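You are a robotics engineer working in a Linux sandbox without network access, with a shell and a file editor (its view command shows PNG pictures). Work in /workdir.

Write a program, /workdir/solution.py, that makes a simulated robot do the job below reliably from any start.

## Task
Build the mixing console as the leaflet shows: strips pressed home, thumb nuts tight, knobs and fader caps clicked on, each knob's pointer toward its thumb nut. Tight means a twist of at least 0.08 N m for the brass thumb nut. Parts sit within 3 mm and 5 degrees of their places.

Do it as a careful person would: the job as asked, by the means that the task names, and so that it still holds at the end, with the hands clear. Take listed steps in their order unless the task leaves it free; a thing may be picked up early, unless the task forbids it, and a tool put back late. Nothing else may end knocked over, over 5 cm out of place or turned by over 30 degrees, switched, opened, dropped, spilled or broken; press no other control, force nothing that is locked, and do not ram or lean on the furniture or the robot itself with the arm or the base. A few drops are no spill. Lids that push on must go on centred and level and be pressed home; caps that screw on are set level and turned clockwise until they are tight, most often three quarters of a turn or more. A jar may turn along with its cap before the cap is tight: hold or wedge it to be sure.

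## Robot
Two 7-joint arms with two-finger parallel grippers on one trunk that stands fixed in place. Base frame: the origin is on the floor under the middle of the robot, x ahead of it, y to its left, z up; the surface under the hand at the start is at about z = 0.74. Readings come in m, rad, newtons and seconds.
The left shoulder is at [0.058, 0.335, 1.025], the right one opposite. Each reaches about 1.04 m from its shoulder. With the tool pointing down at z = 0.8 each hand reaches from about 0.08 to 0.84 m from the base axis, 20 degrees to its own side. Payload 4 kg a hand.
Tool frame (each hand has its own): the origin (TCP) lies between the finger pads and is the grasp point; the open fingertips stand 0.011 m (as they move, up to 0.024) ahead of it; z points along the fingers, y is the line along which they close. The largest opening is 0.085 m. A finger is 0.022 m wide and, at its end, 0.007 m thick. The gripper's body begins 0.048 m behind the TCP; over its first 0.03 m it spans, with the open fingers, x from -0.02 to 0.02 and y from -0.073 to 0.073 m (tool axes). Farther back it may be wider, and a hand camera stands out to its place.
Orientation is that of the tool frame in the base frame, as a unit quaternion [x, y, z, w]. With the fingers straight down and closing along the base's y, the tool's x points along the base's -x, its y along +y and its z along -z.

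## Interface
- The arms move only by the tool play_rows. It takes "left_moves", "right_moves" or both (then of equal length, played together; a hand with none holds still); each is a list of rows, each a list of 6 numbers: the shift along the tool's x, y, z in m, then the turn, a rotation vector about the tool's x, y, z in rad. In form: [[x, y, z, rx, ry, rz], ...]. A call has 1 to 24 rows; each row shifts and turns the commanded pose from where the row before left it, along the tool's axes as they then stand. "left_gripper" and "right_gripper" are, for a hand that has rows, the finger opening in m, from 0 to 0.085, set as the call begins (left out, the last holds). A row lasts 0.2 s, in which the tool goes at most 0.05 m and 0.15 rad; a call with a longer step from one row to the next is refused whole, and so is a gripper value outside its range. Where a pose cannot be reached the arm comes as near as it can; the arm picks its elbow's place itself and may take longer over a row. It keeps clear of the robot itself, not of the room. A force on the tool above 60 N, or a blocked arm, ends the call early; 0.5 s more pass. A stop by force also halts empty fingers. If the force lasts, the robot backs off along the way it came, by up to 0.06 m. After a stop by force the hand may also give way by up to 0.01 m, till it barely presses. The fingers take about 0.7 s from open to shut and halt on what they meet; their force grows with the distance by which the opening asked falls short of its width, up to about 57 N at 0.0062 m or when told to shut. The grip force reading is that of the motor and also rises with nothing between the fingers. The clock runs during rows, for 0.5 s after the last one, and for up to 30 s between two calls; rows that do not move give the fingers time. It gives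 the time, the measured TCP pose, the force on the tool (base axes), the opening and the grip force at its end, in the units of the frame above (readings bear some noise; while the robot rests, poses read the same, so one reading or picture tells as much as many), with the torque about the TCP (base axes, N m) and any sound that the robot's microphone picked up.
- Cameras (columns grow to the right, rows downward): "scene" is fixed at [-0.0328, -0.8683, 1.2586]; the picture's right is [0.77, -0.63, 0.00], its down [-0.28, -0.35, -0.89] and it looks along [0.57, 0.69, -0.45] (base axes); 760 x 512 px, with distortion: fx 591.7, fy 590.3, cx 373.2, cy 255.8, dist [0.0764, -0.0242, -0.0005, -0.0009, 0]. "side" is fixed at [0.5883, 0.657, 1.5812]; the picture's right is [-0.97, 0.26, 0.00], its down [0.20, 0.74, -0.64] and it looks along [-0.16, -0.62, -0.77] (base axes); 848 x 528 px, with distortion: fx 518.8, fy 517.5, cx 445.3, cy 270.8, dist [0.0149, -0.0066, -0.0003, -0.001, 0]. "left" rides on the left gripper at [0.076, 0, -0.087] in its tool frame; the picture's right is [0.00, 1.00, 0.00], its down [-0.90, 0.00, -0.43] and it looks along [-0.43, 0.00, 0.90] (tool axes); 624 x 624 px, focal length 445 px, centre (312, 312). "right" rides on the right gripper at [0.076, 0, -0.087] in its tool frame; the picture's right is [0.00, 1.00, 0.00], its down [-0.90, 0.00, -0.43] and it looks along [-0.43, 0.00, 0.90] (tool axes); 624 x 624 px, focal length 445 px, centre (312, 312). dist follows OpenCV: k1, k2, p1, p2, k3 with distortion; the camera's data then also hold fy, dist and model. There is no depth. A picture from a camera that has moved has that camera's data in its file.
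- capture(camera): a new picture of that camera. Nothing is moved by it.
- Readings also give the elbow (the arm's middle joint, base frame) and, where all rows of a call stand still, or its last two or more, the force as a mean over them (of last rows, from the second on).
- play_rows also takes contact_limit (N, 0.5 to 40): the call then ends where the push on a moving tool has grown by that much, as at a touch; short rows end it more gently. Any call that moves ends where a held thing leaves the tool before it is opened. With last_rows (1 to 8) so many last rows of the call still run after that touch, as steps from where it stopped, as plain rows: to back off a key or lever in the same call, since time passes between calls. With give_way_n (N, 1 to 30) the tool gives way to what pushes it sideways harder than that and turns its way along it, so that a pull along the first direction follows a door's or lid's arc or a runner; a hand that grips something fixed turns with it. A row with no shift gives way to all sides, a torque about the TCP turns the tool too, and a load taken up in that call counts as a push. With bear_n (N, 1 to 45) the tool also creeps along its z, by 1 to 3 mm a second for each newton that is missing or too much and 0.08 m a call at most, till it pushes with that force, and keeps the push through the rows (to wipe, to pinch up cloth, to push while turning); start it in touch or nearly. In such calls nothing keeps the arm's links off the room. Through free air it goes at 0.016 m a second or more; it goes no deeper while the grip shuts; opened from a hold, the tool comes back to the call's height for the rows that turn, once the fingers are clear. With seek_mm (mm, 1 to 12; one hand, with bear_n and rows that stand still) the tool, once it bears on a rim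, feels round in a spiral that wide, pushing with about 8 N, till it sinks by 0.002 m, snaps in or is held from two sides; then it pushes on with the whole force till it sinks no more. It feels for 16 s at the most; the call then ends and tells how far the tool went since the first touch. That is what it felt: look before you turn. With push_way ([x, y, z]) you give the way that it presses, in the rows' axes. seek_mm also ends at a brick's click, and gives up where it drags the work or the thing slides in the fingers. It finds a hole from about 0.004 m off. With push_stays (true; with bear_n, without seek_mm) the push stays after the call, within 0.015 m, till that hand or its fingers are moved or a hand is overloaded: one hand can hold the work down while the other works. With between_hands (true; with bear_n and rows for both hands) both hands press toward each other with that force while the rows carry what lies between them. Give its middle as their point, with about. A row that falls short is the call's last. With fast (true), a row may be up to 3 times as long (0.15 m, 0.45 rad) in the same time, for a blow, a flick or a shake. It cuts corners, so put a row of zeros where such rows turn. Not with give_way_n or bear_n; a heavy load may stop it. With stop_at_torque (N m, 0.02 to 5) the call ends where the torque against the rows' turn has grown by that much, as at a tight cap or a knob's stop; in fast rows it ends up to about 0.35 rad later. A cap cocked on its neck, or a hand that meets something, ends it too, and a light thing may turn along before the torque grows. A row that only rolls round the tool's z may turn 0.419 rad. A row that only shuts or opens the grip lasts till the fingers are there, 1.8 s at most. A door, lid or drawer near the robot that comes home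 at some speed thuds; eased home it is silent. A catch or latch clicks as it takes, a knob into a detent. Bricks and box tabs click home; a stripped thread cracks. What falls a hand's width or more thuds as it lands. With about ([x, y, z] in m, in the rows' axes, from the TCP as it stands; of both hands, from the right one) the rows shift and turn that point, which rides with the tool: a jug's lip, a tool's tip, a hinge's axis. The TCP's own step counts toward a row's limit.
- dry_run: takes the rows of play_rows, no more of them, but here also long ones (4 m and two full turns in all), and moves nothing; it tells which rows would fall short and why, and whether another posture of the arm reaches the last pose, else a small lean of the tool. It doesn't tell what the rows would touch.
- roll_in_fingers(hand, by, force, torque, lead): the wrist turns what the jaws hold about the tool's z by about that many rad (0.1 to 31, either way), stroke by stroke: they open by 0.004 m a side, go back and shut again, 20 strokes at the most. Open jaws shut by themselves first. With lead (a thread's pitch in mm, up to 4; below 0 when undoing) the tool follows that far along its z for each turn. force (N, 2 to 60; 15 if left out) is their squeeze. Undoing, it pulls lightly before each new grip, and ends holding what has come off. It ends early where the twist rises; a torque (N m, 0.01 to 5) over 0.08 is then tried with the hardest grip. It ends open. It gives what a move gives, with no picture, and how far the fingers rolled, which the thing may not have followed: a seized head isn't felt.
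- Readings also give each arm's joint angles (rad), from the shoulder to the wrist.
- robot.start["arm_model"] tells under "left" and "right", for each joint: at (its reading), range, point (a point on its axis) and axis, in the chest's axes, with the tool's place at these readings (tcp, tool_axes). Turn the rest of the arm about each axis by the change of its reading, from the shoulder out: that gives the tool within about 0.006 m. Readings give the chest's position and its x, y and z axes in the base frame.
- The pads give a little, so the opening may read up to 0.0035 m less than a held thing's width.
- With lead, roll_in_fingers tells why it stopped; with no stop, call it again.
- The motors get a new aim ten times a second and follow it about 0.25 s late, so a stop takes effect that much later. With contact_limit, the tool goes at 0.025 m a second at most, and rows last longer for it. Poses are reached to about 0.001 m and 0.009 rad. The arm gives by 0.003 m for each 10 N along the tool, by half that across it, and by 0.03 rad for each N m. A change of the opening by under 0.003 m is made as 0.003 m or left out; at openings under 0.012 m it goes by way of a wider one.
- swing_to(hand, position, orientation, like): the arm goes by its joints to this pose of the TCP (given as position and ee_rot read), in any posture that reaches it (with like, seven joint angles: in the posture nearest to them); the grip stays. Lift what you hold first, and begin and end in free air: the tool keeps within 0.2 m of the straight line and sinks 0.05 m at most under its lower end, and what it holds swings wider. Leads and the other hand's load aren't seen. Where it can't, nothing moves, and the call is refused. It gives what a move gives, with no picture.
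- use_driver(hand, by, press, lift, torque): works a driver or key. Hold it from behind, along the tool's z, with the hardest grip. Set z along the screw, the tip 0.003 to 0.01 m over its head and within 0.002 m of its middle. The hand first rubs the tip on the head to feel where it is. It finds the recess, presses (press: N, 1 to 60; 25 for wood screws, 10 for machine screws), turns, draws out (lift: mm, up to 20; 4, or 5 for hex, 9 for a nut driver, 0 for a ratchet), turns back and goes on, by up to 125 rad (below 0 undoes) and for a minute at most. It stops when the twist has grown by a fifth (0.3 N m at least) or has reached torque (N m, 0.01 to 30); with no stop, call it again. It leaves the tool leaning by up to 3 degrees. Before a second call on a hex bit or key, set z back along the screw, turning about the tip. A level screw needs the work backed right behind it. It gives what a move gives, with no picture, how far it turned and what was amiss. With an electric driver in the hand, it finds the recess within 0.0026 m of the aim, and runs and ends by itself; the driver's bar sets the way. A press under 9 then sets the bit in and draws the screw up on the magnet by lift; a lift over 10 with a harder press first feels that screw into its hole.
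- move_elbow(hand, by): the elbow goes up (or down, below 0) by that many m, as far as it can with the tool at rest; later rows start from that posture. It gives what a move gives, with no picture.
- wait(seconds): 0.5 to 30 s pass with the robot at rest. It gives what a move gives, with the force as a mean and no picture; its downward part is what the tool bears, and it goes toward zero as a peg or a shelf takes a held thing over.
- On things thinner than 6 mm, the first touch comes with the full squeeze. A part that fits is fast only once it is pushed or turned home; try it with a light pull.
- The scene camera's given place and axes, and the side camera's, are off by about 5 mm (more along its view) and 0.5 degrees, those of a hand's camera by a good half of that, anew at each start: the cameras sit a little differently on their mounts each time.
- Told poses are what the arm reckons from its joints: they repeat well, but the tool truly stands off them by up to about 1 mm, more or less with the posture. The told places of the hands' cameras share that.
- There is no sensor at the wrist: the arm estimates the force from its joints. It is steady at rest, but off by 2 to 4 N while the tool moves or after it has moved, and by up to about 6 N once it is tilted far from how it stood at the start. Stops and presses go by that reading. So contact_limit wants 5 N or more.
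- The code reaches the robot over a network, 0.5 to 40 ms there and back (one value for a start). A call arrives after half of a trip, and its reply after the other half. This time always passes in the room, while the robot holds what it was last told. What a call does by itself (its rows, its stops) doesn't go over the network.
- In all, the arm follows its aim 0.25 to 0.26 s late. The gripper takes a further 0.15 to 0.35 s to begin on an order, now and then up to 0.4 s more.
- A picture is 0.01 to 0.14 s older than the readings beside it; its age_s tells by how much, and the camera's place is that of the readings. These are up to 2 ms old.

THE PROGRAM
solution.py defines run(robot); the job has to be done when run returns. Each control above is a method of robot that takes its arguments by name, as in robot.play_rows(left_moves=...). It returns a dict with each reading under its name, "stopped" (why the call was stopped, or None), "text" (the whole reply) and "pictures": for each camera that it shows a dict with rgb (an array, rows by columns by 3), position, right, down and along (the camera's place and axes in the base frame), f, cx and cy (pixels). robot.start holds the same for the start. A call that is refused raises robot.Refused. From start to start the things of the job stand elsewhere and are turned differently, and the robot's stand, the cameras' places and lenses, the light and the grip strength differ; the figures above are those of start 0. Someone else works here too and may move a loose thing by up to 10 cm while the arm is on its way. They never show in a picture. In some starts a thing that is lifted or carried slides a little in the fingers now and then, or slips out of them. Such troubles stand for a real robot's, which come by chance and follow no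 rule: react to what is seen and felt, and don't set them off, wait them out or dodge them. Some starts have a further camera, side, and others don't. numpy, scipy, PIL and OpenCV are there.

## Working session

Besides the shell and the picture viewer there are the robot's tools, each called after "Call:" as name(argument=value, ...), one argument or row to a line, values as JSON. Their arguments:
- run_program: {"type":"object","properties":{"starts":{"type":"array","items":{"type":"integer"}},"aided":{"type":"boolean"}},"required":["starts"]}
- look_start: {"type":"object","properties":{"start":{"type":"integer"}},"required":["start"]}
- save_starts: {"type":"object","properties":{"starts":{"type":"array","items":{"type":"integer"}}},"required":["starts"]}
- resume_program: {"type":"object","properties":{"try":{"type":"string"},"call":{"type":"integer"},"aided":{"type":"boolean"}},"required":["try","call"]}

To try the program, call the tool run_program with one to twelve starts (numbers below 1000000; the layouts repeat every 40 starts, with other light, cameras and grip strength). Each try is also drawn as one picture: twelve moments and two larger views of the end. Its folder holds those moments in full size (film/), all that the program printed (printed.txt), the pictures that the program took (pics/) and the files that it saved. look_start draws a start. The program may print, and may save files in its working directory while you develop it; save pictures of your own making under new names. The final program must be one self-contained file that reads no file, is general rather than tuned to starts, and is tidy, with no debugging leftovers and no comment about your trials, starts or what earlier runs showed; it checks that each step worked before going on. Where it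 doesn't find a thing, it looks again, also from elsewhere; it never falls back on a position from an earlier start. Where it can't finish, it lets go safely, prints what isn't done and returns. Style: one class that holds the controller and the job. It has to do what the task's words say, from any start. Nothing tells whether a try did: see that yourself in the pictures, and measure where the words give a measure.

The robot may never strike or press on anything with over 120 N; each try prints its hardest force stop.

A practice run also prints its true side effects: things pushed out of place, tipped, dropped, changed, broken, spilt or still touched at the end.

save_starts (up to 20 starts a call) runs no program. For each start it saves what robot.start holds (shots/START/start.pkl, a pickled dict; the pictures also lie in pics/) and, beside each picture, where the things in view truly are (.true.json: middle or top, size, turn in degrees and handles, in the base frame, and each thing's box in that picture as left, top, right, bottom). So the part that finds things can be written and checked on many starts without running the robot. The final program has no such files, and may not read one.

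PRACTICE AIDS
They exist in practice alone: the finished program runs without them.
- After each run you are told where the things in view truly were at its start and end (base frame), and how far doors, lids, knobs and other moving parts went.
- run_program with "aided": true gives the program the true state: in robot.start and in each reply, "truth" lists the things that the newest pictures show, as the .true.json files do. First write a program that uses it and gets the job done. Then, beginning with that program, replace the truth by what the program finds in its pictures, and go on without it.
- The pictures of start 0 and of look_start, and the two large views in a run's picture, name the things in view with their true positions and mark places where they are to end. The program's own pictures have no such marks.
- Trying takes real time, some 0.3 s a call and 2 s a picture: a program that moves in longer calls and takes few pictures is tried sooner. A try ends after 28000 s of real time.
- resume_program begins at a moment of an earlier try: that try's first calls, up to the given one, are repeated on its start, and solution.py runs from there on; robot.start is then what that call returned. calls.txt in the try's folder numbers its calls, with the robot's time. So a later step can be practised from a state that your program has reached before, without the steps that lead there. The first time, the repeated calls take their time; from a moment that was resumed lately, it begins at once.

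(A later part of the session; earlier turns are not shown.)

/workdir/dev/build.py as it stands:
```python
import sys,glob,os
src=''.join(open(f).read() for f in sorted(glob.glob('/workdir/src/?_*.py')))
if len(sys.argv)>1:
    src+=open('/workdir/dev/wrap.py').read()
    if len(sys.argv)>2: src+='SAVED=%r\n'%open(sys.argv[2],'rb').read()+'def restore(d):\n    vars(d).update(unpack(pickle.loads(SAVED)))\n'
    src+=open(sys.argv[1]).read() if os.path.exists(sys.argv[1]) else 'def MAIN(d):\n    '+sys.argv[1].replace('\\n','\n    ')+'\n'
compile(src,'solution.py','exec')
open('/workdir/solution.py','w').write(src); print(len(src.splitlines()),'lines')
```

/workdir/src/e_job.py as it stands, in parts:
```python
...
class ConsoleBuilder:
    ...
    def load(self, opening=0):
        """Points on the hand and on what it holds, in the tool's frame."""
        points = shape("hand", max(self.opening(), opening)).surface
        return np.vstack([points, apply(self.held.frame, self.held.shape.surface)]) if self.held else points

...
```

Call:
run_program(
  starts=[79,140,54,237,103,165,212,326,418,529,671,802],
)

```text
start 79: the program ran to its end; ended at 1838 s after 784 calls; force stops 0; side effects: none; picture: runs/027_start79/film.png
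truly, at the start (base frame, m): console frame middle [0.463, -0.03, 0.772], turned -89.0 degrees; red channel strip middle [0.409, -0.387, 0.76], turned 81.0 degrees; yellow channel strip middle [0.526, 0.137, 0.772], turned -91.0 degrees; green channel strip middle [0.496, 0.225, 0.76], turned -82.0 degrees; blue channel strip middle [0.554, -0.231, 0.772], turned -103.0 degrees; brass thumb nut middle [0.683, -0.37, 0.747], turned 51.0 degrees; brass thumb nut middle [0.327, -0.172, 0.747], turned 56.0 degrees; brass thumb nut middle [0.54, 0.522, 0.747], turned 160.0 degrees; brass thumb nut middle [0.593, 0.431, 0.747], turned -133.0 degrees; large red knob middle [0.376, 0.358, 0.749], turned 67.0 degrees; large yellow knob middle [0.616, -0.045, 0.749], turned -37.0 degrees; large green knob middle [0.544, -0.547, 0.749], turned 88.0 degrees; large blue knob middle [0.623, 0.372, 0.749], turned 143.0 degrees; small red knob middle [0.64, 0.139, 0.749], turned 176.0 degrees; small yellow knob middle [0.56, -0.49, 0.749], turned -161.0 degrees; small green knob middle [0.443, -0.297, 0.749], turned 2.0 degrees
truly, at the end (base frame, m): console frame middle [0.463, -0.03, 0.772], turned -89.0 degrees; red channel strip middle [0.47, 0.06, 0.783], turned -89.0 degrees; yellow channel strip middle [0.471, 0.018, 0.783], turned -89.0 degrees; green channel strip middle [0.472, -0.024, 0.783], turned -90.0 degrees; blue channel strip middle [0.472, -0.066, 0.783], turned -89.0 degrees; brass thumb nut middle [0.548, -0.023, 0.801], turned -15.0 degrees; brass thumb nut middle [0.546, 0.061, 0.801], turned -30.0 degrees; brass thumb nut middle [0.548, -0.065, 0.801], turned 74.0 degrees; brass thumb nut middle [0.547, 0.019, 0.801], turned 138.0 degrees; large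 red knob middle [0.511, 0.06, 0.804], turned -90.0 degrees; large yellow knob middle [0.512, 0.018, 0.804], turned -90.0 degrees; large green knob middle [0.513, -0.024, 0.804], turned -90.0 degrees; large blue knob middle [0.513, -0.066, 0.804], turned -88.0 degrees; small red knob middle [0.479, 0.06, 0.804], turned -90.0 degrees; small yellow knob middle [0.48, 0.018, 0.804], turned -91.0 degrees; small green knob middle [0.481, -0.024, 0.804], turned -89.0 degrees
green strip: the strip has slipped
thumb nut of the green strip: the nut has slipped
thumb nut of the green strip: the nut has slipped
thumb nut of the green strip: the nut has slipped
thumb nut of the green strip: the nut has slipped
The console is built.

start 140: the program ran to its end; ended at 1668 s after 685 calls; force stops 0; side effects: none; picture: runs/027_start140/film.png
truly, at the start (base frame, m): console frame middle [0.633, -0.034, 0.772], turned -88.0 degrees; red channel strip middle [0.677, -0.345, 0.76], turned -88.0 degrees; yellow channel strip middle [0.674, 0.152, 0.772], turned -103.0 degrees; green channel strip middle [0.916, 0.211, 0.76], turned 142.0 degrees; blue channel strip middle [0.632, -0.231, 0.76], turned 89.0 degrees; brass thumb nut middle [0.499, -0.169, 0.747], turned -86.0 degrees; brass thumb nut middle [0.936, -0.387, 0.747], turned 38.0 degrees; brass thumb nut middle [0.559, 0.483, 0.747], turned -129.0 degrees; brass thumb nut middle [0.805, 0.459, 0.747], turned -104.0 degrees; large red knob middle [0.773, 0.393, 0.749], turned -151.0 degrees; large yellow knob middle [0.576, -0.583, 0.749], turned 138.0 degrees; large green knob middle [0.477, -0.359, 0.749], turned 30.0 degrees; large blue knob middle [0.465, 0.183, 0.749], turned 108.0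 degrees; small red knob middle [0.515, 0.294, 0.749], turned -115.0 degrees; small yellow knob middle [0.844, -0.385, 0.749], turned 94.0 degrees; small green knob middle [0.601, -0.486, 0.749], turned 60.0 degrees
truly, at the end (base frame, m): console frame middle [0.61, -0.039, 0.772], turned -84.0 degrees; red channel strip middle [0.609, 0.051, 0.783], turned -84.0 degrees; yellow channel strip middle [0.613, 0.009, 0.783], turned -83.0 degrees; green channel strip middle [0.618, -0.032, 0.783], turned -83.0 degrees; blue channel strip middle [0.622, -0.074, 0.783], turned -84.0 degrees; brass thumb nut middle [0.684, 0.059, 0.801], turned -166.0 degrees; brass thumb nut middle [0.693, -0.024, 0.801], turned -51.0 degrees; brass thumb nut middle [0.698, -0.066, 0.801], turned 151.0 degrees; brass thumb nut middle [0.689, 0.018, 0.801], turned 176.0 degrees; large red knob middle [0.649, 0.056, 0.804], turned -84.0 degrees; large yellow knob middle [0.654, 0.014, 0.804], turned -83.0 degrees; large green knob middle [0.658, -0.028, 0.804], turned -83.0 degrees; large blue knob middle [0.663, -0.07, 0.804], turned -84.0 degrees; small red knob middle [0.618, 0.052, 0.804], turned -83.0 degrees; small yellow knob middle [0.622, 0.01, 0.804], turned -83.0 degrees; small green knob middle [0.627, -0.031, 0.804], turned -85.0 degrees
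The console is built.

start 54: the program ran to its end; ended at 1673 s after 681 calls; force stops 0; side effects: none; picture: runs/027_start54/film.png
truly, at the start (base frame, m): console frame middle [0.686, 0.01, 0.772], turned 3.0 degrees; red channel strip middle [0.724, -0.243, 0.772], turned -90.0 degrees; yellow channel strip middle [0.625, 0.176, 0.772], turned -79.0 degrees; green channel strip middle [0.739, 0.262, 0.772], turned -93.0 degrees; blue channel strip middle [0.673, -0.163, 0.76], turned -83.0 degrees; brass thumb nut middle [0.514, -0.291, 0.747], turned -103.0 degrees; brass thumb nut middle [0.856, -0.286, 0.747], turned -172.0 degrees; brass thumb nut middle [0.575, 0.444, 0.747], turned -34.0 degrees; brass thumb nut middle [0.802, 0.181, 0.747], turned -48.0 degrees; large red knob middle [0.748, 0.423, 0.749], turned -24.0 degrees; large yellow knob middle [0.714, -0.458, 0.749], turned -85.0 degrees; large green knob middle [0.55, -0.359, 0.749], turned -43.0 degrees; large blue knob middle [0.487, 0.219, 0.749], turned -168.0 degrees; small red knob middle [0.476, 0.284, 0.749], turned -167.0 degrees; small yellow knob middle [0.808, -0.358, 0.749], turned 141.0 degrees; small green knob middle [0.788, -0.414, 0.749], turned 179.0 degrees
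truly, at the end (base frame, m): console frame middle [0.651, -0.005, 0.772], turned 4.0 degrees; red channel strip middle [0.561, -0.002, 0.783], turned 4.0 degrees; yellow channel strip middle [0.603, 0.001, 0.783], turned 4.0 degrees; green channel strip middle [0.645, 0.003, 0.783], turned 3.0 degrees; blue channel strip middle [0.687, 0.006, 0.783], turned 3.0 degrees; brass thumb nut middle [0.598, 0.077, 0.801], turned -97.0 degrees; brass thumb nut middle [0.682, 0.082, 0.801], turned -165.0 degrees; brass thumb nut middle [0.64, 0.079, 0.801], turned -30.0 degrees; brass thumb nut middle [0.556, 0.074, 0.801], turned -41.0 degrees; large red knob middle [0.558, 0.039, 0.804], turned 4.0 degrees; large yellow knob middle [0.6, 0.042, 0.804], turned 4.0 degrees; large green knob middle [0.642, 0.044, 0.804], turned 4.0 degrees; large blue knob middle [0.684, 0.047, 0.804], turned 3.0 degrees; small red knob middle [0.56, 0.007, 0.804], turned 3.0 degrees; small yellow knob middle [0.602, 0.01, 0.804], turned 1.0 degrees; small green knob middle [0.644, 0.012, 0.804], turned 4.0 degrees
The console is built.

start 237: the program ran to its end; ended at 1815 s after 757 calls; force stops 0; side effects: none; picture: runs/027_start237/film.png
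truly, at the start (base frame, m): console frame middle [0.695, 0.028, 0.772], turned 0.0 degrees; red channel strip middle [0.638, -0.21, 0.772], turned -87.0 degrees; yellow channel strip middle [0.666, 0.223, 0.772], turned -86.0 degrees; green channel strip middle [0.766, 0.5, 0.76], turned 5.0 degrees; blue channel strip middle [0.616, -0.132, 0.772], turned -81.0 degrees; brass thumb nut middle [0.771, -0.2, 0.747], turned 99.0 degrees; brass thumb nut middle [0.764, -0.286, 0.747], turned -153.0 degrees; brass thumb nut middle [0.613, 0.566, 0.747], turned -112.0 degrees; brass thumb nut middle [0.62, 0.382, 0.747], turned -99.0 degrees; large red knob middle [0.81, 0.233, 0.749], turned -135.0 degrees; large yellow knob middle [0.577, -0.288, 0.749], turned 50.0 degrees; large green knob middle [0.692, -0.285, 0.749], turned 125.0 degrees; large blue knob middle [0.466, 0.211, 0.749], turned 99.0 degrees; small red knob middle [0.644, 0.283, 0.749], turned 41.0 degrees; small yellow knob middle [0.905, -0.228, 0.749], turned 4.0 degrees; small green knob middle [0.45, -0.26, 0.749], turned -107.0 degrees
truly, at the end (base frame, m): console frame middle [0.659, 0.043, 0.772], turned -5.0 degrees; red channel strip middle [0.57, 0.06, 0.783], turned -5.0 degrees; yellow channel strip middle [0.612, 0.056, 0.783], turned -5.0 degrees; green channel strip middle [0.654, 0.052, 0.783], turned -5.0 degrees; blue channel strip middle [0.696, 0.049, 0.783], turned -5.0 degrees; brass thumb nut middle [0.577, 0.136, 0.801], turned 102.0 degrees; brass thumb nut middle [0.703, 0.124, 0.801], turned -155.0 degrees; brass thumb nut middle [0.661, 0.128, 0.801], turned -121.0 degrees; brass thumb nut middle [0.619, 0.132, 0.801], turned -101.0 degrees; large red knob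 middle [0.574, 0.101, 0.804], turned -6.0 degrees; large yellow knob middle [0.616, 0.097, 0.804], turned -5.0 degrees; large green knob middle [0.658, 0.093, 0.804], turned -5.0 degrees; large blue knob middle [0.699, 0.09, 0.804], turned -4.0 degrees; small red knob middle [0.571, 0.069, 0.804], turned -4.0 degrees; small yellow knob middle [0.613, 0.065, 0.804], turned 0.0 degrees; small green knob middle [0.655, 0.061, 0.804], turned -5.0 degrees
blue small knob: the small knob has slipped
The console is built.

start 103: the program ran to its end; ended at 1633 s after 639 calls; force stops 0; side effects: none; picture: runs/027_start103/film.png
truly, at the start (base frame, m): console frame middle [0.655, -0.086, 0.772], turned -93.0 degrees; red channel strip middle [0.62, -0.349, 0.772], turned -91.0 degrees; yellow channel strip middle [0.603, 0.106, 0.772], turned -91.0 degrees; green channel strip middle [0.632, 0.22, 0.76], turned -93.0 degrees; blue channel strip middle [0.624, -0.284, 0.772], turned -93.0 degrees; brass thumb nut middle [0.681, -0.558, 0.747], turned 165.0 degrees; brass thumb nut middle [0.646, -0.611, 0.747], turned -54.0 degrees; brass thumb nut middle [0.387, 0.152, 0.747], turned -131.0 degrees; brass thumb nut middle [0.84, 0.221, 0.747], turned 117.0 degrees; large red knob middle [0.467, 0.079, 0.749], turned 120.0 degrees; large yellow knob middle [0.72, -0.511, 0.749], turned 46.0 degrees; large green knob middle [0.578, -0.423, 0.749], turned -155.0 degrees; large blue knob middle [0.689, 0.319, 0.749], turned 118.0 degrees; small red knob middle [0.519, 0.35, 0.749], turned -52.0 degrees; small yellow knob middle [0.62, -0.514, 0.749], turned -104.0 degrees; small green knob middle [0.464, -0.252, 0.749], turned -171.0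 degrees
truly, at the end (base frame, m): console frame middle [0.62, -0.091, 0.772], turned -81.0 degrees; red channel strip middle [0.614, -0.001, 0.783], turned -81.0 degrees; yellow channel strip middle [0.621, -0.042, 0.783], turned -81.0 degrees; green channel strip middle [0.628, -0.084, 0.783], turned -81.0 degrees; blue channel strip middle [0.635, -0.125, 0.783], turned -81.0 degrees; brass thumb nut middle [0.703, -0.071, 0.801], turned 89.0 degrees; brass thumb nut middle [0.71, -0.113, 0.801], turned -135.0 degrees; brass thumb nut middle [0.689, 0.012, 0.801], turned 150.0 degrees; brass thumb nut middle [0.696, -0.03, 0.801], turned 39.0 degrees; large red knob middle [0.655, 0.006, 0.804], turned -80.0 degrees; large yellow knob middle [0.661, -0.036, 0.804], turned -80.0 degrees; large green knob middle [0.668, -0.077, 0.804], turned -81.0 degrees; large blue knob middle [0.675, -0.118, 0.804], turned -80.0 degrees; small red knob middle [0.623, 0.001, 0.804], turned -81.0 degrees; small yellow knob middle [0.63, -0.041, 0.804], turned -80.0 degrees; small green knob middle [0.637, -0.082, 0.804], turned -82.0 degrees
The console is built.

start 165: the program ran to its end; ended at 1582 s after 611 calls; force stops 0; side effects: none; picture: runs/027_start165/film.png
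truly, at the start (base frame, m): console frame middle [0.563, -0.041, 0.772], turned -87.0 degrees; red channel strip middle [0.646, -0.298, 0.76], turned 86.0 degrees; yellow channel strip middle [0.627, 0.139, 0.772], turned -89.0 degrees; green channel strip middle [0.724, 0.22, 0.76], turned 89.0 degrees; blue channel strip middle [0.57, -0.221, 0.772], turned -94.0 degrees; brass thumb nut middle [0.82, -0.451, 0.747], turned -79.0 degrees; brass thumb nut middle [0.494, -0.311, 0.747], turned 62.0 degrees; brass thumb nut middle [0.763, 0.458, 0.747], turned 104.0 degrees; brass thumb nut middle [0.703, 0.463, 0.747], turned 100.0 degrees; large red knob middle [0.574, 0.404, 0.749], turned 120.0 degrees; large yellow knob middle [0.59, -0.478, 0.749], turned 30.0 degrees; large green knob middle [0.586, -0.389, 0.749], turned -157.0 degrees; large blue knob middle [0.582, 0.216, 0.749], turned -40.0 degrees; small red knob middle [0.382, 0.331, 0.749], turned -164.0 degrees; small yellow knob middle [0.431, -0.378, 0.749], turned 31.0 degrees; small green knob middle [0.483, -0.4, 0.749], turned -20.0 degrees
truly, at the end (base frame, m): console frame middle [0.563, -0.041, 0.772], turned -87.0 degrees; red channel strip middle [0.567, 0.049, 0.783], turned -87.0 degrees; yellow channel strip middle [0.569, 0.007, 0.783], turned -87.0 degrees; green channel strip middle [0.571, -0.035, 0.783], turned -87.0 degrees; blue channel strip middle [0.574, -0.076, 0.783], turned -86.0 degrees; brass thumb nut middle [0.65, -0.072, 0.801], turned -163.0 degrees; brass thumb nut middle [0.642, 0.054, 0.801], turned -19.0 degrees; brass thumb nut middle [0.647, -0.03, 0.801], turned 19.0 degrees; brass thumb nut middle [0.645, 0.012, 0.801], turned 14.0 degrees; large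 red knob middle [0.608, 0.052, 0.804], turned -86.0 degrees; large yellow knob middle [0.61, 0.01, 0.804], turned -86.0 degrees; large green knob middle [0.612, -0.032, 0.804], turned -86.0 degrees; large blue knob middle [0.615, -0.074, 0.804], turned -87.0 degrees; small red knob middle [0.576, 0.05, 0.804], turned -88.0 degrees; small yellow knob middle [0.578, 0.008, 0.804], turned -86.0 degrees; small green knob middle [0.58, -0.034, 0.804], turned -86.0 degrees
The console is built.

start 212: the program ran to its end; ended at 1582 s after 616 calls; force stops 0; side effects: none; picture: runs/027_start212/film.png
truly, at the start (base frame, m): console frame middle [0.542, 0.01, 0.772], turned -90.0 degrees; red channel strip middle [0.605, -0.25, 0.772], turned -97.0 degrees; yellow channel strip middle [0.493, 0.192, 0.772], turned -79.0 degrees; green channel strip middle [0.697, 0.294, 0.76], turned -164.0 degrees; blue channel strip middle [0.52, -0.164, 0.76], turned -81.0 degrees; brass thumb nut middle [0.556, -0.423, 0.747], turned 6.0 degrees; brass thumb nut middle [0.639, -0.324, 0.747], turned 19.0 degrees; brass thumb nut middle [0.487, 0.527, 0.747], turned -158.0 degrees; brass thumb nut middle [0.361, 0.258, 0.747], turned -79.0 degrees; large red knob middle [0.546, 0.456, 0.749], turned 24.0 degrees; large yellow knob middle [0.604, -0.456, 0.749], turned 176.0 degrees; large green knob middle [0.389, -0.476, 0.749], turned -50.0 degrees; large blue knob middle [0.518, 0.324, 0.749], turned 44.0 degrees; small red knob middle [0.466, 0.285, 0.749], turned 22.0 degrees; small yellow knob middle [0.487, -0.369, 0.749], turned -61.0 degrees; small green knob middle [0.692, -0.125, 0.749], turned -129.0 degrees
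truly, at the end (base frame, m): console frame middle [0.542, 0.01, 0.772], turned -90.0 degrees; red channel strip middle [0.55, 0.1, 0.783], turned -90.0 degrees; yellow channel strip middle [0.55, 0.058, 0.783], turned -90.0 degrees; green channel strip middle [0.55, 0.016, 0.783], turned -90.0 degrees; blue channel strip middle [0.55, -0.026, 0.783], turned -90.0 degrees; brass thumb nut middle [0.626, 0.016, 0.801], turned -80.0 degrees; brass thumb nut middle [0.626, 0.1, 0.801], turned -71.0 degrees; brass thumb nut middle [0.626, -0.026, 0.801], turned 114.0 degrees; brass thumb nut middle [0.626, 0.058, 0.801], turned -169.0 degrees; large red knob middle [0.591, 0.1, 0.804], turned -90.0 degrees; large yellow knob middle [0.591, 0.058, 0.804], turned -90.0 degrees; large green knob middle [0.591, 0.016, 0.804], turned -90.0 degrees; large blue knob middle [0.591, -0.026, 0.804], turned -90.0 degrees; small red knob middle [0.559, 0.1, 0.804], turned -91.0 degrees; small yellow knob middle [0.559, 0.058, 0.804], turned -89.0 degrees; small green knob middle [0.559, 0.016, 0.804], turned -91.0 degrees
The console is built.

start 326: the program ran to its end; ended at 1598 s after 631 calls; force stops 0; side effects: none; picture: runs/027_start326/film.png
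truly, at the start (base frame, m): console frame middle [0.416, 0.028, 0.772], turned -1.0 degrees; red channel strip middle [0.536, -0.234, 0.772], turned -84.0 degrees; yellow channel strip middle [0.483, 0.183, 0.772], turned -82.0 degrees; green channel strip middle [0.5, 0.295, 0.772], turned -106.0 degrees; blue channel strip middle [0.516, -0.15, 0.772], turned -84.0 degrees; brass thumb nut middle [0.444, -0.424, 0.747], turned 113.0 degrees; brass thumb nut middle [0.323, -0.34, 0.747], turned -44.0 degrees; brass thumb nut middle [0.311, 0.413, 0.747], turned -38.0 degrees; brass thumb nut middle [0.594, 0.388, 0.747], turned -37.0 degrees; large red knob middle [0.409, 0.379, 0.749], turned -69.0 degrees; large yellow knob middle [0.726, -0.412, 0.749], turned 82.0 degrees; large green knob middle [0.507, -0.335, 0.749], turned 2.0 degrees; large blue knob middle [0.665, 0.381, 0.749], turned 103.0 degrees; small red knob middle [0.558, 0.467, 0.749], turned -32.0 degrees; small yellow knob middle [0.353, -0.295, 0.749], turned -38.0 degrees; small green knob middle [0.639, -0.361, 0.749], turned 99.0 degrees
truly, at the end (base frame, m): console frame middle [0.416, 0.028, 0.772], turned -1.0 degrees; red channel strip middle [0.326, 0.038, 0.783], turned -1.0 degrees; yellow channel strip middle [0.368, 0.037, 0.783], turned -1.0 degrees; green channel strip middle [0.41, 0.036, 0.783], turned -1.0 degrees; blue channel strip middle [0.452, 0.036, 0.783], turned -1.0 degrees; brass thumb nut middle [0.453, 0.112, 0.801], turned 113.0 degrees; brass thumb nut middle [0.327, 0.114, 0.801], turned -46.0 degrees; brass thumb nut middle [0.369, 0.113, 0.801], turned -35.0 degrees; brass thumb nut middle [0.411, 0.112, 0.801], turned -39.0 degrees; large red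 knob middle [0.327, 0.079, 0.804], turned -1.0 degrees; large yellow knob middle [0.369, 0.078, 0.804], turned -1.0 degrees; large green knob middle [0.411, 0.077, 0.804], turned -1.0 degrees; large blue knob middle [0.453, 0.077, 0.804], turned 0.0 degrees; small red knob middle [0.326, 0.047, 0.804], turned -1.0 degrees; small yellow knob middle [0.368, 0.046, 0.804], turned -1.0 degrees; small green knob middle [0.41, 0.045, 0.804], turned -3.0 degrees
yellow strip: the strip has slipped
thumb nut of the blue strip: the nut did not go home
The console is built.

start 418: the program ran to its end; ended at 1501 s after 577 calls; force stops 0; side effects: none; picture: runs/027_start418/film.png
truly, at the start (base frame, m): console frame middle [0.48, -0.064, 0.772], turned 3.0 degrees; red channel strip middle [0.516, -0.329, 0.772], turned -90.0 degrees; yellow channel strip middle [0.523, 0.097, 0.772], turned -93.0 degrees; green channel strip middle [0.52, 0.159, 0.772], turned -89.0 degrees; blue channel strip middle [0.431, -0.252, 0.772], turned -78.0 degrees; brass thumb nut middle [0.301, -0.328, 0.747], turned -99.0 degrees; brass thumb nut middle [0.701, -0.409, 0.747], turned 156.0 degrees; brass thumb nut middle [0.491, 0.312, 0.747], turned -156.0 degrees; brass thumb nut middle [0.648, 0.091, 0.747], turned -90.0 degrees; large red knob middle [0.589, 0.27, 0.749], turned 112.0 degrees; large yellow knob middle [0.522, -0.487, 0.749], turned 50.0 degrees; large green knob middle [0.492, -0.399, 0.749], turned -167.0 degrees; large blue knob middle [0.602, 0.366, 0.749], turned -37.0 degrees; small red knob middle [0.561, 0.218, 0.749], turned -59.0 degrees; small yellow knob middle [0.648, -0.127, 0.749], turned -81.0 degrees; small green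 knob middle [0.628, -0.23, 0.749], turned 171.0 degrees
truly, at the end (base frame, m): console frame middle [0.48, -0.064, 0.772], turned 3.0 degrees; red channel strip middle [0.389, -0.06, 0.783], turned 3.0 degrees; yellow channel strip middle [0.431, -0.058, 0.783], turned 3.0 degrees; green channel strip middle [0.474, -0.056, 0.783], turned 2.0 degrees; blue channel strip middle [0.515, -0.054, 0.783], turned 3.0 degrees; brass thumb nut middle [0.47, 0.02, 0.801], turned -94.0 degrees; brass thumb nut middle [0.512, 0.022, 0.801], turned 160.0 degrees; brass thumb nut middle [0.428, 0.018, 0.801], turned -148.0 degrees; brass thumb nut middle [0.386, 0.016, 0.801], turned -80.0 degrees; large red knob middle [0.387, -0.019, 0.804], turned 4.0 degrees; large yellow knob middle [0.429, -0.017, 0.804], turned 3.0 degrees; large green knob middle [0.472, -0.015, 0.804], turned 2.0 degrees; large blue knob middle [0.513, -0.013, 0.804], turned 4.0 degrees; small red knob middle [0.389, -0.051, 0.804], turned 6.0 degrees; small yellow knob middle [0.431, -0.049, 0.804], turned 3.0 degrees; small green knob middle [0.473, -0.047, 0.804], turned 1.0 degrees
The console is built.

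start 529: the program ran to its end; ended at 1527 s after 582 calls; force stops 0; side effects: none; picture: runs/027_start529/film.png
truly, at the start (base frame, m): console frame middle [0.542, 0.071, 0.772], turned -90.0 degrees; red channel strip middle [0.572, -0.216, 0.772], turned -95.0 degrees; yellow channel strip middle [0.558, 0.246, 0.772], turned -87.0 degrees; green channel strip middle [0.564, 0.312, 0.772], turned -88.0 degrees; blue channel strip middle [0.605, -0.125, 0.772], turned -83.0 degrees; brass thumb nut middle [0.718, -0.276, 0.747], turned -34.0 degrees; brass thumb nut middle [0.358, -0.218, 0.747], turned 9.0 degrees; brass thumb nut middle [0.695, 0.342, 0.747], turned 131.0 degrees; brass thumb nut middle [0.698, 0.496, 0.747], turned -176.0 degrees; large red knob middle [0.475, 0.39, 0.749], turned -120.0 degrees; large yellow knob middle [0.748, -0.388, 0.749], turned -80.0 degrees; large green knob middle [0.429, -0.472, 0.749], turned 84.0 degrees; large blue knob middle [0.639, 0.478, 0.749], turned 110.0 degrees; small red knob middle [0.558, 0.369, 0.749], turned 35.0 degrees; small yellow knob middle [0.593, -0.392, 0.749], turned 154.0 degrees; small green knob middle [0.682, 0.046, 0.749], turned -87.0 degrees
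truly, at the end (base frame, m): console frame middle [0.542, 0.071, 0.772], turned -90.0 degrees; red channel strip middle [0.55, 0.161, 0.783], turned -89.0 degrees; yellow channel strip middle [0.551, 0.119, 0.783], turned -90.0 degrees; green channel strip middle [0.551, 0.077, 0.783], turned -90.0 degrees; blue channel strip middle [0.551, 0.035, 0.783], turned -90.0 degrees; brass thumb nut middle [0.627, 0.035, 0.801], turned -122.0 degrees; brass thumb nut middle [0.626, 0.161, 0.801], turned -79.0 degrees; brass thumb nut middle [0.627, 0.119, 0.801], turned 42.0 degrees; brass thumb nut middle [0.627, 0.077, 0.801], turned 98.0 degrees; large red knob middle [0.591, 0.161, 0.804], turned -89.0 degrees; large yellow knob middle [0.592, 0.119, 0.804], turned -89.0 degrees; large green knob middle [0.592, 0.077, 0.804], turned -90.0 degrees; large blue knob middle [0.592, 0.035, 0.804], turned -89.0 degrees; small red knob middle [0.559, 0.161, 0.804], turned -90.0 degrees; small yellow knob middle [0.56, 0.119, 0.804], turned -88.0 degrees; small green knob middle [0.56, 0.077, 0.804], turned -88.0 degrees
The console is built.

start 671: the program ran to its end; ended at 1504 s after 567 calls; force stops 0; side effects: none; picture: runs/027_start671/film.png
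truly, at the start (base frame, m): console frame middle [0.457, -0.05, 0.772], turned 4.0 degrees; red channel strip middle [0.625, -0.305, 0.76], turned 84.0 degrees; yellow channel strip middle [0.598, 0.147, 0.772], turned -82.0 degrees; green channel strip middle [0.507, 0.334, 0.76], turned 2.0 degrees; blue channel strip middle [0.549, -0.218, 0.772], turned -96.0 degrees; brass thumb nut middle [0.61, -0.483, 0.747], turned 137.0 degrees; brass thumb nut middle [0.735, -0.512, 0.747], turned -60.0 degrees; brass thumb nut middle [0.635, 0.5, 0.747], turned 128.0 degrees; brass thumb nut middle [0.357, 0.227, 0.747], turned 57.0 degrees; large red knob middle [0.366, 0.119, 0.749], turned 13.0 degrees; large yellow knob middle [0.517, -0.423, 0.749], turned -179.0 degrees; large green knob middle [0.535, -0.521, 0.749], turned -121.0 degrees; large blue knob middle [0.69, 0.313, 0.749], turned -26.0 degrees; small red knob middle [0.611, 0.318, 0.749], turned 133.0 degrees; small yellow knob middle [0.381, -0.247, 0.749], turned -27.0 degrees; small green knob middle [0.714, -0.389, 0.749], turned 41.0 degrees
truly, at the end (base frame, m): console frame middle [0.457, -0.05, 0.772], turned 4.0 degrees; red channel strip middle [0.367, -0.047, 0.783], turned 4.0 degrees; yellow channel strip middle [0.409, -0.044, 0.783], turned 4.0 degrees; green channel strip middle [0.451, -0.042, 0.783], turned 4.0 degrees; blue channel strip middle [0.492, -0.039, 0.783], turned 4.0 degrees; brass thumb nut middle [0.446, 0.034, 0.801], turned 142.0 degrees; brass thumb nut middle [0.488, 0.037, 0.801], turned -57.0 degrees; brass thumb nut middle [0.404, 0.031, 0.801], turned 132.0 degrees; brass thumb nut middle [0.362, 0.029, 0.801], turned 69.0 degrees; large red knob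 middle [0.364, -0.006, 0.804], turned 4.0 degrees; large yellow knob middle [0.406, -0.003, 0.804], turned 5.0 degrees; large green knob middle [0.448, -0.001, 0.804], turned 4.0 degrees; large blue knob middle [0.49, 0.002, 0.804], turned 4.0 degrees; small red knob middle [0.366, -0.038, 0.804], turned 5.0 degrees; small yellow knob middle [0.408, -0.035, 0.804], turned 4.0 degrees; small green knob middle [0.45, -0.033, 0.804], turned 3.0 degrees
red strip: the strip has slipped
The console is built.

start 802: the program ran to its end; ended at 1773 s after 715 calls; force stops 0; side effects: none; picture: runs/027_start802/film.png
truly, at the start (base frame, m): console frame middle [0.51, -0.039, 0.772], turned -97.0 degrees; red channel strip middle [0.698, -0.373, 0.76], turned 28.0 degrees; yellow channel strip middle [0.562, 0.143, 0.772], turned -93.0 degrees; green channel strip middle [0.646, 0.215, 0.772], turned -92.0 degrees; blue channel strip middle [0.567, -0.218, 0.772], turned -92.0 degrees; brass thumb nut middle [0.584, -0.357, 0.747], turned -64.0 degrees; brass thumb nut middle [0.352, -0.14, 0.747], turned 180.0 degrees; brass thumb nut middle [0.37, 0.265, 0.747], turned 120.0 degrees; brass thumb nut middle [0.71, 0.292, 0.747], turned -107.0 degrees; large red knob middle [0.498, 0.214, 0.749], turned -119.0 degrees; large yellow knob middle [0.7, -0.207, 0.749], turned 23.0 degrees; large green knob middle [0.516, -0.537, 0.749], turned -180.0 degrees; large blue knob middle [0.683, 0.046, 0.749], turned -29.0 degrees; small red knob middle [0.58, 0.313, 0.749], turned -147.0 degrees; small yellow knob middle [0.368, -0.426, 0.749], turned 28.0 degrees; small green knob middle [0.447, -0.505, 0.749], turned 67.0 degrees
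truly, at the end (base frame, m): console frame middle [0.51, -0.039, 0.772], turned -98.0 degrees; red channel strip middle [0.53, 0.049, 0.783], turned -98.0 degrees; yellow channel strip middle [0.524, 0.007, 0.783], turned -97.0 degrees; green channel strip middle [0.519, -0.035, 0.783], turned -98.0 degrees; blue channel strip middle [0.513, -0.076, 0.783], turned -98.0 degrees; brass thumb nut middle [0.594, -0.045, 0.801], turned -164.0 degrees; brass thumb nut middle [0.605, 0.039, 0.801], turned -143.0 degrees; brass thumb nut middle [0.589, -0.086, 0.801], turned 23.0 degrees; brass thumb nut middle [0.6, -0.003, 0.801], turned 126.0 degrees; large red knob middle [0.57, 0.043, 0.804], turned -99.0 degrees; large yellow knob middle [0.565, 0.002, 0.804], turned -98.0 degrees; large green knob middle [0.559, -0.04, 0.804], turned -98.0 degrees; large blue knob middle [0.554, -0.082, 0.804], turned -98.0 degrees; small red knob middle [0.539, 0.047, 0.804], turned -97.0 degrees; small yellow knob middle [0.533, 0.006, 0.804], turned -94.0 degrees; small green knob middle [0.528, -0.036, 0.804], turned -97.0 degrees
thumb nut of the red strip: the nut did not go home
thumb nut of the yellow strip: the nut has slipped
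thumb nut of the green strip: the nut has slipped
The console is built.
```

```bash
cd /workdir; ls runs/027_start237 | head; ls runs/027_start237/pics | head -6; ls runs/027_start237/pics | wc -l; f=$(ls runs/027_start237/pics/*.json | tail -1); cat $f | head -c 900; echo; tail -5 runs/027_start237/calls.txt; grep -n roll_in runs/027_start326/calls.txt | tr '\n' ';'; echo; grep -n roll_in runs/027_start802/calls.txt | tr '\n' ';'
```

```text
calls.txt
film
film.png
pics
printed.txt
solution.py
000_left.json
000_left.png
000_right.json
000_right.png
000_scene.json
000_scene.png
226
{"position": [0.6968, 0.058, 0.9498], "right": [0.9965, -0.0836, -0.0073], "down": [-0.0723, -0.8996, 0.4306], "along": [-0.0425, -0.4286, -0.9026], "f": 444.9, "cx": 312.0, "cy": 312.0, "age_s": 0.093}
753 1807.7 s play_rows
754 1808.8 s play_rows
755 1809.6 s play_rows
756 1809.6 s capture
757 1814.5 s play_rows
174:174 331.7 s roll_in_fingers;175:175 404.4 s roll_in_fingers;176:176 442.8 s roll_in_fingers;208:208 552.2 s roll_in_fingers;209:209 623.4 s roll_in_fingers;210:210 660.6 s roll_in_fingers;229:229 746.6 s roll_in_fingers;230:230 818.4 s roll_in_fingers;231:231 857.9 s roll_in_fingers;255:255 952.9 s roll_in_fingers;256:256 1024.2 s roll_in_fingers;257:257 1026.2 s roll_in_fingers;278:278 1117.7 s roll_in_fingers;
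205:205 329.4 s roll_in_fingers;206:206 331.4 s roll_in_fingers;274:274 519.2 s roll_in_fingers;275:275 590.7 s roll_in_fingers;276:276 630.0 s roll_in_fingers;310:310 745.3 s roll_in_fingers;311:311 817.4 s roll_in_fingers;312:312 866.5 s roll_in_fingers;345:345 978.3 s roll_in_fingers;346:346 1050.5 s roll_in_fingers;347:347 1101.5 s roll_in_fingers;380:380 1215.3 s roll_in_fingers;381:381 1287.3 s roll_in_fingers;382:382 1337.8 s roll_in_fingers;
```

```bash
cd /workdir; cp solution.py dev/solution_027.py; python3 dev/build.py "d.build()"
```

```text
2084 lines
```

Call:
run_program(
  starts=[237,326,802,79],
  aided=true,
)

```text
start 237: the program ran to its end; ended at 1908 s after 803 calls; force stops 0; side effects: none; picture: runs/028_start237/film.png
truly, at the start (base frame, m): console frame middle [0.695, 0.028, 0.772], turned 0.0 degrees; red channel strip middle [0.638, -0.21, 0.772], turned -87.0 degrees; yellow channel strip middle [0.666, 0.223, 0.772], turned -86.0 degrees; green channel strip middle [0.766, 0.5, 0.76], turned 5.0 degrees; blue channel strip middle [0.616, -0.132, 0.772], turned -81.0 degrees; brass thumb nut middle [0.771, -0.2, 0.747], turned 99.0 degrees; brass thumb nut middle [0.764, -0.286, 0.747], turned -153.0 degrees; brass thumb nut middle [0.613, 0.566, 0.747], turned -112.0 degrees; brass thumb nut middle [0.62, 0.382, 0.747], turned -99.0 degrees; large red knob middle [0.81, 0.233, 0.749], turned -135.0 degrees; large yellow knob middle [0.577, -0.288, 0.749], turned 50.0 degrees; large green knob middle [0.692, -0.285, 0.749], turned 125.0 degrees; large blue knob middle [0.466, 0.211, 0.749], turned 99.0 degrees; small red knob middle [0.644, 0.283, 0.749], turned 41.0 degrees; small yellow knob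 middle [0.905, -0.228, 0.749], turned 4.0 degrees; small green knob middle [0.45, -0.26, 0.749], turned -107.0 degrees
truly, at the end (base frame, m): console frame middle [0.66, 0.044, 0.772], turned -5.0 degrees; red channel strip middle [0.571, 0.06, 0.783], turned -5.0 degrees; yellow channel strip middle [0.613, 0.057, 0.783], turned -5.0 degrees; green channel strip middle [0.655, 0.053, 0.783], turned -5.0 degrees; blue channel strip middle [0.696, 0.049, 0.783], turned -5.0 degrees; brass thumb nut middle [0.578, 0.136, 0.801], turned 99.0 degrees; brass thumb nut middle [0.703, 0.125, 0.801], turned -124.0 degrees; brass thumb nut middle [0.661, 0.129, 0.801], turned -118.0 degrees; brass thumb nut middle [0.62, 0.132, 0.801], turned -101.0 degrees; large red knob middle [0.574, 0.101, 0.804], turned -5.0 degrees; large yellow knob middle [0.616, 0.098, 0.804], turned -5.0 degrees; large green knob middle [0.658, 0.094, 0.804], turned -4.0 degrees; large blue knob middle [0.7, 0.09, 0.804], turned -4.0 degrees; small red knob middle [0.572, 0.069, 0.804], turned -3.0 degrees; small yellow knob middle [0.613, 0.066, 0.804], turned -5.0 degrees; small green knob middle [0.655, 0.062, 0.804], turned -6.0 degrees
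survey 20 t 46.1 real 123
yellow strip: the strip has slipped
thumb nut of the blue strip: the nut has slipped
yellow small knob: the small knob has slipped
twist -2.9
The console is built.
t 1908.0 real 2052 calls 803

start 326: the program ran to its end; ended at 1612 s after 660 calls; force stops 0; side effects: none; picture: runs/028_start326/film.png
truly, at the start (base frame, m): console frame middle [0.416, 0.028, 0.772], turned -1.0 degrees; red channel strip middle [0.536, -0.234, 0.772], turned -84.0 degrees; yellow channel strip middle [0.483, 0.183, 0.772], turned -82.0 degrees; green channel strip middle [0.5, 0.295, 0.772], turned -106.0 degrees; blue channel strip middle [0.516, -0.15, 0.772], turned -84.0 degrees; brass thumb nut middle [0.444, -0.424, 0.747], turned 113.0 degrees; brass thumb nut middle [0.323, -0.34, 0.747], turned -44.0 degrees; brass thumb nut middle [0.311, 0.413, 0.747], turned -38.0 degrees; brass thumb nut middle [0.594, 0.388, 0.747], turned -37.0 degrees; large red knob middle [0.409, 0.379, 0.749], turned -69.0 degrees; large yellow knob middle [0.726, -0.412, 0.749], turned 82.0 degrees; large green knob middle [0.507, -0.335, 0.749], turned 2.0 degrees; large blue knob middle [0.665, 0.381, 0.749], turned 103.0 degrees; small red knob middle [0.558, 0.467, 0.749], turned -32.0 degrees; small yellow knob middle [0.353, -0.295, 0.749], turned -38.0 degrees; small green knob middle [0.639, -0.361, 0.749], turned 99.0 degrees
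truly, at the end (base frame, m): console frame middle [0.416, 0.028, 0.772], turned -1.0 degrees; red channel strip middle [0.326, 0.037, 0.783], turned -1.0 degrees; yellow channel strip middle [0.368, 0.037, 0.783], turned -1.0 degrees; green channel strip middle [0.41, 0.036, 0.783], turned 0.0 degrees; blue channel strip middle [0.452, 0.036, 0.783], turned -1.0 degrees; brass thumb nut middle [0.453, 0.112, 0.801], turned 180.0 degrees; brass thumb nut middle [0.327, 0.113, 0.801], turned -41.0 degrees; brass thumb nut middle [0.369, 0.113, 0.801], turned -34.0 degrees; brass thumb nut middle [0.411, 0.112, 0.801], turned -39.0 degrees; large red knob middle [0.327, 0.078, 0.804], turned -1.0 degrees; large yellow knob middle [0.369, 0.078, 0.804], turned -1.0 degrees; large green knob middle [0.41, 0.077, 0.804], turned 0.0 degrees; large blue knob middle [0.453, 0.077, 0.804], turned -1.0 degrees; small red knob middle [0.326, 0.046, 0.804], turned -1.0 degrees; small yellow knob middle [0.368, 0.046, 0.804], turned -2.0 degrees; small green knob middle [0.41, 0.045, 0.804], turned -3.0 degrees
survey 20 t 53.2 real 126
thumb nut of the blue strip: the nut has slipped
thumb nut of the blue strip: the nut did not go home
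The console is built.
t 1612.4 real 1752 calls 660

start 802: the program ran to its end; ended at 1646 s after 660 calls; force stops 0; side effects: none; picture: runs/028_start802/film.png
truly, at the start (base frame, m): console frame middle [0.51, -0.039, 0.772], turned -97.0 degrees; red channel strip middle [0.698, -0.373, 0.76], turned 28.0 degrees; yellow channel strip middle [0.562, 0.143, 0.772], turned -93.0 degrees; green channel strip middle [0.646, 0.215, 0.772], turned -92.0 degrees; blue channel strip middle [0.567, -0.218, 0.772], turned -92.0 degrees; brass thumb nut middle [0.584, -0.357, 0.747], turned -64.0 degrees; brass thumb nut middle [0.352, -0.14, 0.747], turned 180.0 degrees; brass thumb nut middle [0.37, 0.265, 0.747], turned 120.0 degrees; brass thumb nut middle [0.71, 0.292, 0.747], turned -107.0 degrees; large red knob middle [0.498, 0.214, 0.749], turned -119.0 degrees; large yellow knob middle [0.7, -0.207, 0.749], turned 23.0 degrees; large green knob middle [0.516, -0.537, 0.749], turned -180.0 degrees; large blue knob middle [0.683, 0.046, 0.749], turned -29.0 degrees; small red knob middle [0.58, 0.313, 0.749], turned -147.0 degrees; small yellow knob middle [0.368, -0.426, 0.749], turned 28.0 degrees; small green knob middle [0.447, -0.505, 0.749], turned 67.0 degrees
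truly, at the end (base frame, m): console frame middle [0.51, -0.04, 0.772], turned -98.0 degrees; red channel strip middle [0.53, 0.049, 0.783], turned -98.0 degrees; yellow channel strip middle [0.524, 0.007, 0.783], turned -98.0 degrees; green channel strip middle [0.519, -0.035, 0.783], turned -97.0 degrees; blue channel strip middle [0.513, -0.076, 0.783], turned -97.0 degrees; brass thumb nut middle [0.589, -0.086, 0.801], turned 65.0 degrees; brass thumb nut middle [0.605, 0.039, 0.801], turned 85.0 degrees; brass thumb nut middle [0.594, -0.045, 0.801], turned 18.0 degrees; brass thumb nut middle [0.6, -0.003, 0.801], turned 160.0 degrees; large red knob middle [0.571, 0.043, 0.804], turned -97.0 degrees; large yellow knob middle [0.565, 0.001, 0.804], turned -97.0 degrees; large green knob middle [0.56, -0.04, 0.804], turned -98.0 degrees; large blue knob middle [0.554, -0.082, 0.804], turned -98.0 degrees; small red knob middle [0.539, 0.047, 0.804], turned -97.0 degrees; small yellow knob middle [0.533, 0.006, 0.804], turned -95.0 degrees; small green knob middle [0.528, -0.036, 0.804], turned -99.0 degrees
survey 20 t 114.4 real 167
thumb nut of the blue strip: the nut has slipped
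The console is built.
t 1645.5 real 1769 calls 660

start 79: the program ran to its end; ended at 1687 s after 687 calls; force stops 0; side effects: none; picture: runs/028_start79/film.png
truly, at the start (base frame, m): console frame middle [0.463, -0.03, 0.772], turned -89.0 degrees; red channel strip middle [0.409, -0.387, 0.76], turned 81.0 degrees; yellow channel strip middle [0.526, 0.137, 0.772], turned -91.0 degrees; green channel strip middle [0.496, 0.225, 0.76], turned -82.0 degrees; blue channel strip middle [0.554, -0.231, 0.772], turned -103.0 degrees; brass thumb nut middle [0.683, -0.37, 0.747], turned 51.0 degrees; brass thumb nut middle [0.327, -0.172, 0.747], turned 56.0 degrees; brass thumb nut middle [0.54, 0.522, 0.747], turned 160.0 degrees; brass thumb nut middle [0.593, 0.431, 0.747], turned -133.0 degrees; large red knob middle [0.376, 0.358, 0.749], turned 67.0 degrees; large yellow knob middle [0.616, -0.045, 0.749], turned -37.0 degrees; large green knob middle [0.544, -0.547, 0.749], turned 88.0 degrees; large blue knob middle [0.623, 0.372, 0.749], turned 143.0 degrees; small red knob middle [0.64, 0.139, 0.749], turned 176.0 degrees; small yellow knob middle [0.56, -0.49, 0.749], turned -161.0 degrees; small green knob middle [0.443, -0.297, 0.749], turned 2.0 degrees
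truly, at the end (base frame, m): console frame middle [0.463, -0.03, 0.772], turned -89.0 degrees; red channel strip middle [0.471, 0.06, 0.783], turned -89.0 degrees; yellow channel strip middle [0.471, 0.018, 0.783], turned -89.0 degrees; green channel strip middle [0.472, -0.024, 0.783], turned -89.0 degrees; blue channel strip middle [0.472, -0.066, 0.783], turned -89.0 degrees; brass thumb nut middle [0.548, -0.023, 0.801], turned -36.0 degrees; brass thumb nut middle [0.546, 0.061, 0.801], turned -32.0 degrees; brass thumb nut middle [0.548, -0.065, 0.801], turned 73.0 degrees; brass thumb nut middle [0.547, 0.019, 0.801], turned -13.0 degrees; large red knob middle [0.511, 0.061, 0.804], turned -89.0 degrees; large yellow knob middle [0.512, 0.018, 0.804], turned -91.0 degrees; large green knob middle [0.513, -0.024, 0.804], turned -89.0 degrees; large blue knob middle [0.513, -0.066, 0.804], turned -90.0 degrees; small red knob middle [0.48, 0.06, 0.804], turned -89.0 degrees; small yellow knob middle [0.48, 0.018, 0.804], turned -89.0 degrees; small green knob middle [0.481, -0.024, 0.804], turned -88.0 degrees
survey 21 t 46.1 real 121
thumb nut of the yellow strip: the nut has slipped
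red large knob: the large knob has slipped
The console is built.
t 1686.9 real 1807 calls 687
```

```bash
cd /workdir; python3 dev/t24.py runs/028_start*/ | tail -12; awk '/== bring nut blue/{f=1} /== bring large knob red/{f=0} f' runs/028_start326/log.txt | grep -B12 -A10 "hold nothing" | cut -c1-260; python3 - <<'E'
import pickle,glob
for run in ('028_start237','028_start802','028_start326'):
    last={}
    for f in sorted(glob.glob(f'/workdir/runs/{run}/v*.pkl')):
        d=pickle.load(open(f,'rb'))
        for t in d['truth'] or []:
            if 'knob' in t['name'] and 0.803<t['centre'][2]<0.805:
                last.setdefault(t['name'],[])
                if not last[t['name']] or last[t['name']][-1][1]!=t['yaw']: last[t['name']].append((f[-7:-4],t['yaw']))
    print(run,{k:v for k,v in last.items() if len(v)>1})
E
```

```text
('part', 'lie', 45) picks 4 misgrips 0 replans 0
('part', 'up', 0) picks 79 misgrips 1 replans 7
('part', 'up', 15) picks 14 misgrips 0 replans 4
('part', 'up', 30) picks 1 misgrips 0 replans 0
('strip', 'lie', 15) picks 1 misgrips 0 replans 0
('strip', 'lie', 30) picks 2 misgrips 0 replans 0
('strip', 'lie', 45) picks 2 misgrips 0 replans 0
('strip', 'up', 0) picks 19 misgrips 1 replans 0
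1 16 meas sd 0.32 true sd 0.78 diff mean -0.08 sd 0.71 max 1.5
0 14 meas sd 0.97 true sd 1.37 diff mean -0.20 sd 0.86 max 2.0
2.9 2.0 False green runs/028_start237/ 101
1.0 3.0 False yellow runs/028_start802/ 085
   c290 t959 r n1  [454.5 112.4 837.6|-91.1 t0.4] w20.8 [ 0.  -1.4  0.4] q0.7,0.9,-0.2 r-0.59/-0.70 
   c291 PIC v053 aim
      fit console [-0.2 -0.1  0.1 -0.  -0.  -0.2] 455 0.76
      fit nut [-0.1 -0.2 -0.  -0.  -0.   0. ] 68 0.87
  aim ('[454.2 112.4 823.5|-91.1 t0.0]', 'held', '[-1.4 0.4 29.1|-90.0 t0.0]')
   c292 t960 r n1  [453.3 112.6 837.2|-91.1 t0.4] w20.8 [ 0.7 -1.3  0.5] q0.7,0.9,-0.2 r-0.59/-0.71 
   c293 t961 r n1  [454.4 112.3 837.1|-91.1 t0.4] w20.8 [ 0.1 -1.6  0.4] q0.7,0.9,-0.2 r-0.60/-0.71 
   c294 t962 r n1  [454.0 112.1 836.2|-91.1 t0.4] w20.8 [ 0.1 -1.5  0.8] q0.7,0.9,-0.2 r-0.59/-0.70 
   c295 t963 r n4 L [453.9 112.0 828.7|-91.1 t0.2] w20.8 [-0.1 -2.8  1.2] q0.7,0.9,-0.2 r-0.59/-0.70 ['stopped in row 4 (right hand): the force on the tool changed by as much as was asked; the commanded pose now l']
   c296 t1026 r n0  [455.2 112.1 830.6|38.3 t0.5] w31.6 [ 0.  -1.3  0.6] q1.2,0.9,0.6 r2.94/-2.97 ['fingers rolled: 16.581', 'strokes: 6']
   c297 t1098 r n0  [455.0 111.0 833.0|38.3 t1.2] w31.6 [ 0.9 -1.8  2. ] q1.1,0.9,0.6 r2.95/-2.97 ['fingers rolled: 15.708', 'strokes: 6']
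   c298 t1114 r n0  [455.9 112.2 835.6|-142.0 t1.2] w0.0 [0.  0.1 3. ] q0.8,0.9,-0.1 r0.26/0.18 ['fingers rolled: 0.0', 'strokes: 0', 'stopped: the grip shut on nothing']
   c299 t1116 r n0  [455.9 112.2 835.6|-142.0 t1.2] w0.0 [0.1 0.2 3.1] q0.8,0.9,-0.1 r0.26/0.18 ['fingers rolled: 0.0', 'strokes: 0', 'stopped: the jaws are shut, and hold nothing']
   c300 t1117 r n1  [455.9 111.8 835.1|-142.0 t1.1] w28.9 [-0.6 -0.3  1. ] q0.8,0.9,-0.1 r0.26/0.18 
   c301 t1118 r n1  [454.9 111.1 880.2|-141.9 t1.4] w28.9 [ 0.2 -1.   0.4] q0.8,0.8,-0.1 r0.25/0.18 
!!  RuntimeError('the nut did not go home')
!! attempt bring RuntimeError('the nut did not go home')
   c302 t1119 r n2  [455.2 111.3 930.6|-141.9 t1.3] w28.9 [-0.4 -2.   0.7] q0.8,0.8,-0.1 r0.24/0.18 
== bring nut blue call 302 real 1199
 INSPECT nut None [454.7 111.0 794.4|-0.9 t0.0] False 0.00
   c303 t1123 r n17  [454.9 111.5 902.0|107.6 t0.3] w85.3 [-0.5 -0.4  0.7] q1.0,0.8,0.3 r1.95/2.11 
   c304 PIC v054 look_at
   c305 t1128 r n18  [455.1 111.5 902.2|-131.3 t0.5] w85.3 [-0.1 -1.6  0.9] q0.8,0.8,-0.2 r0.09/0.00 
028_start237 {'small green knob': [('101', -3.0), ('102', -6.0)]}
028_start802 {}
028_start326 {}
```

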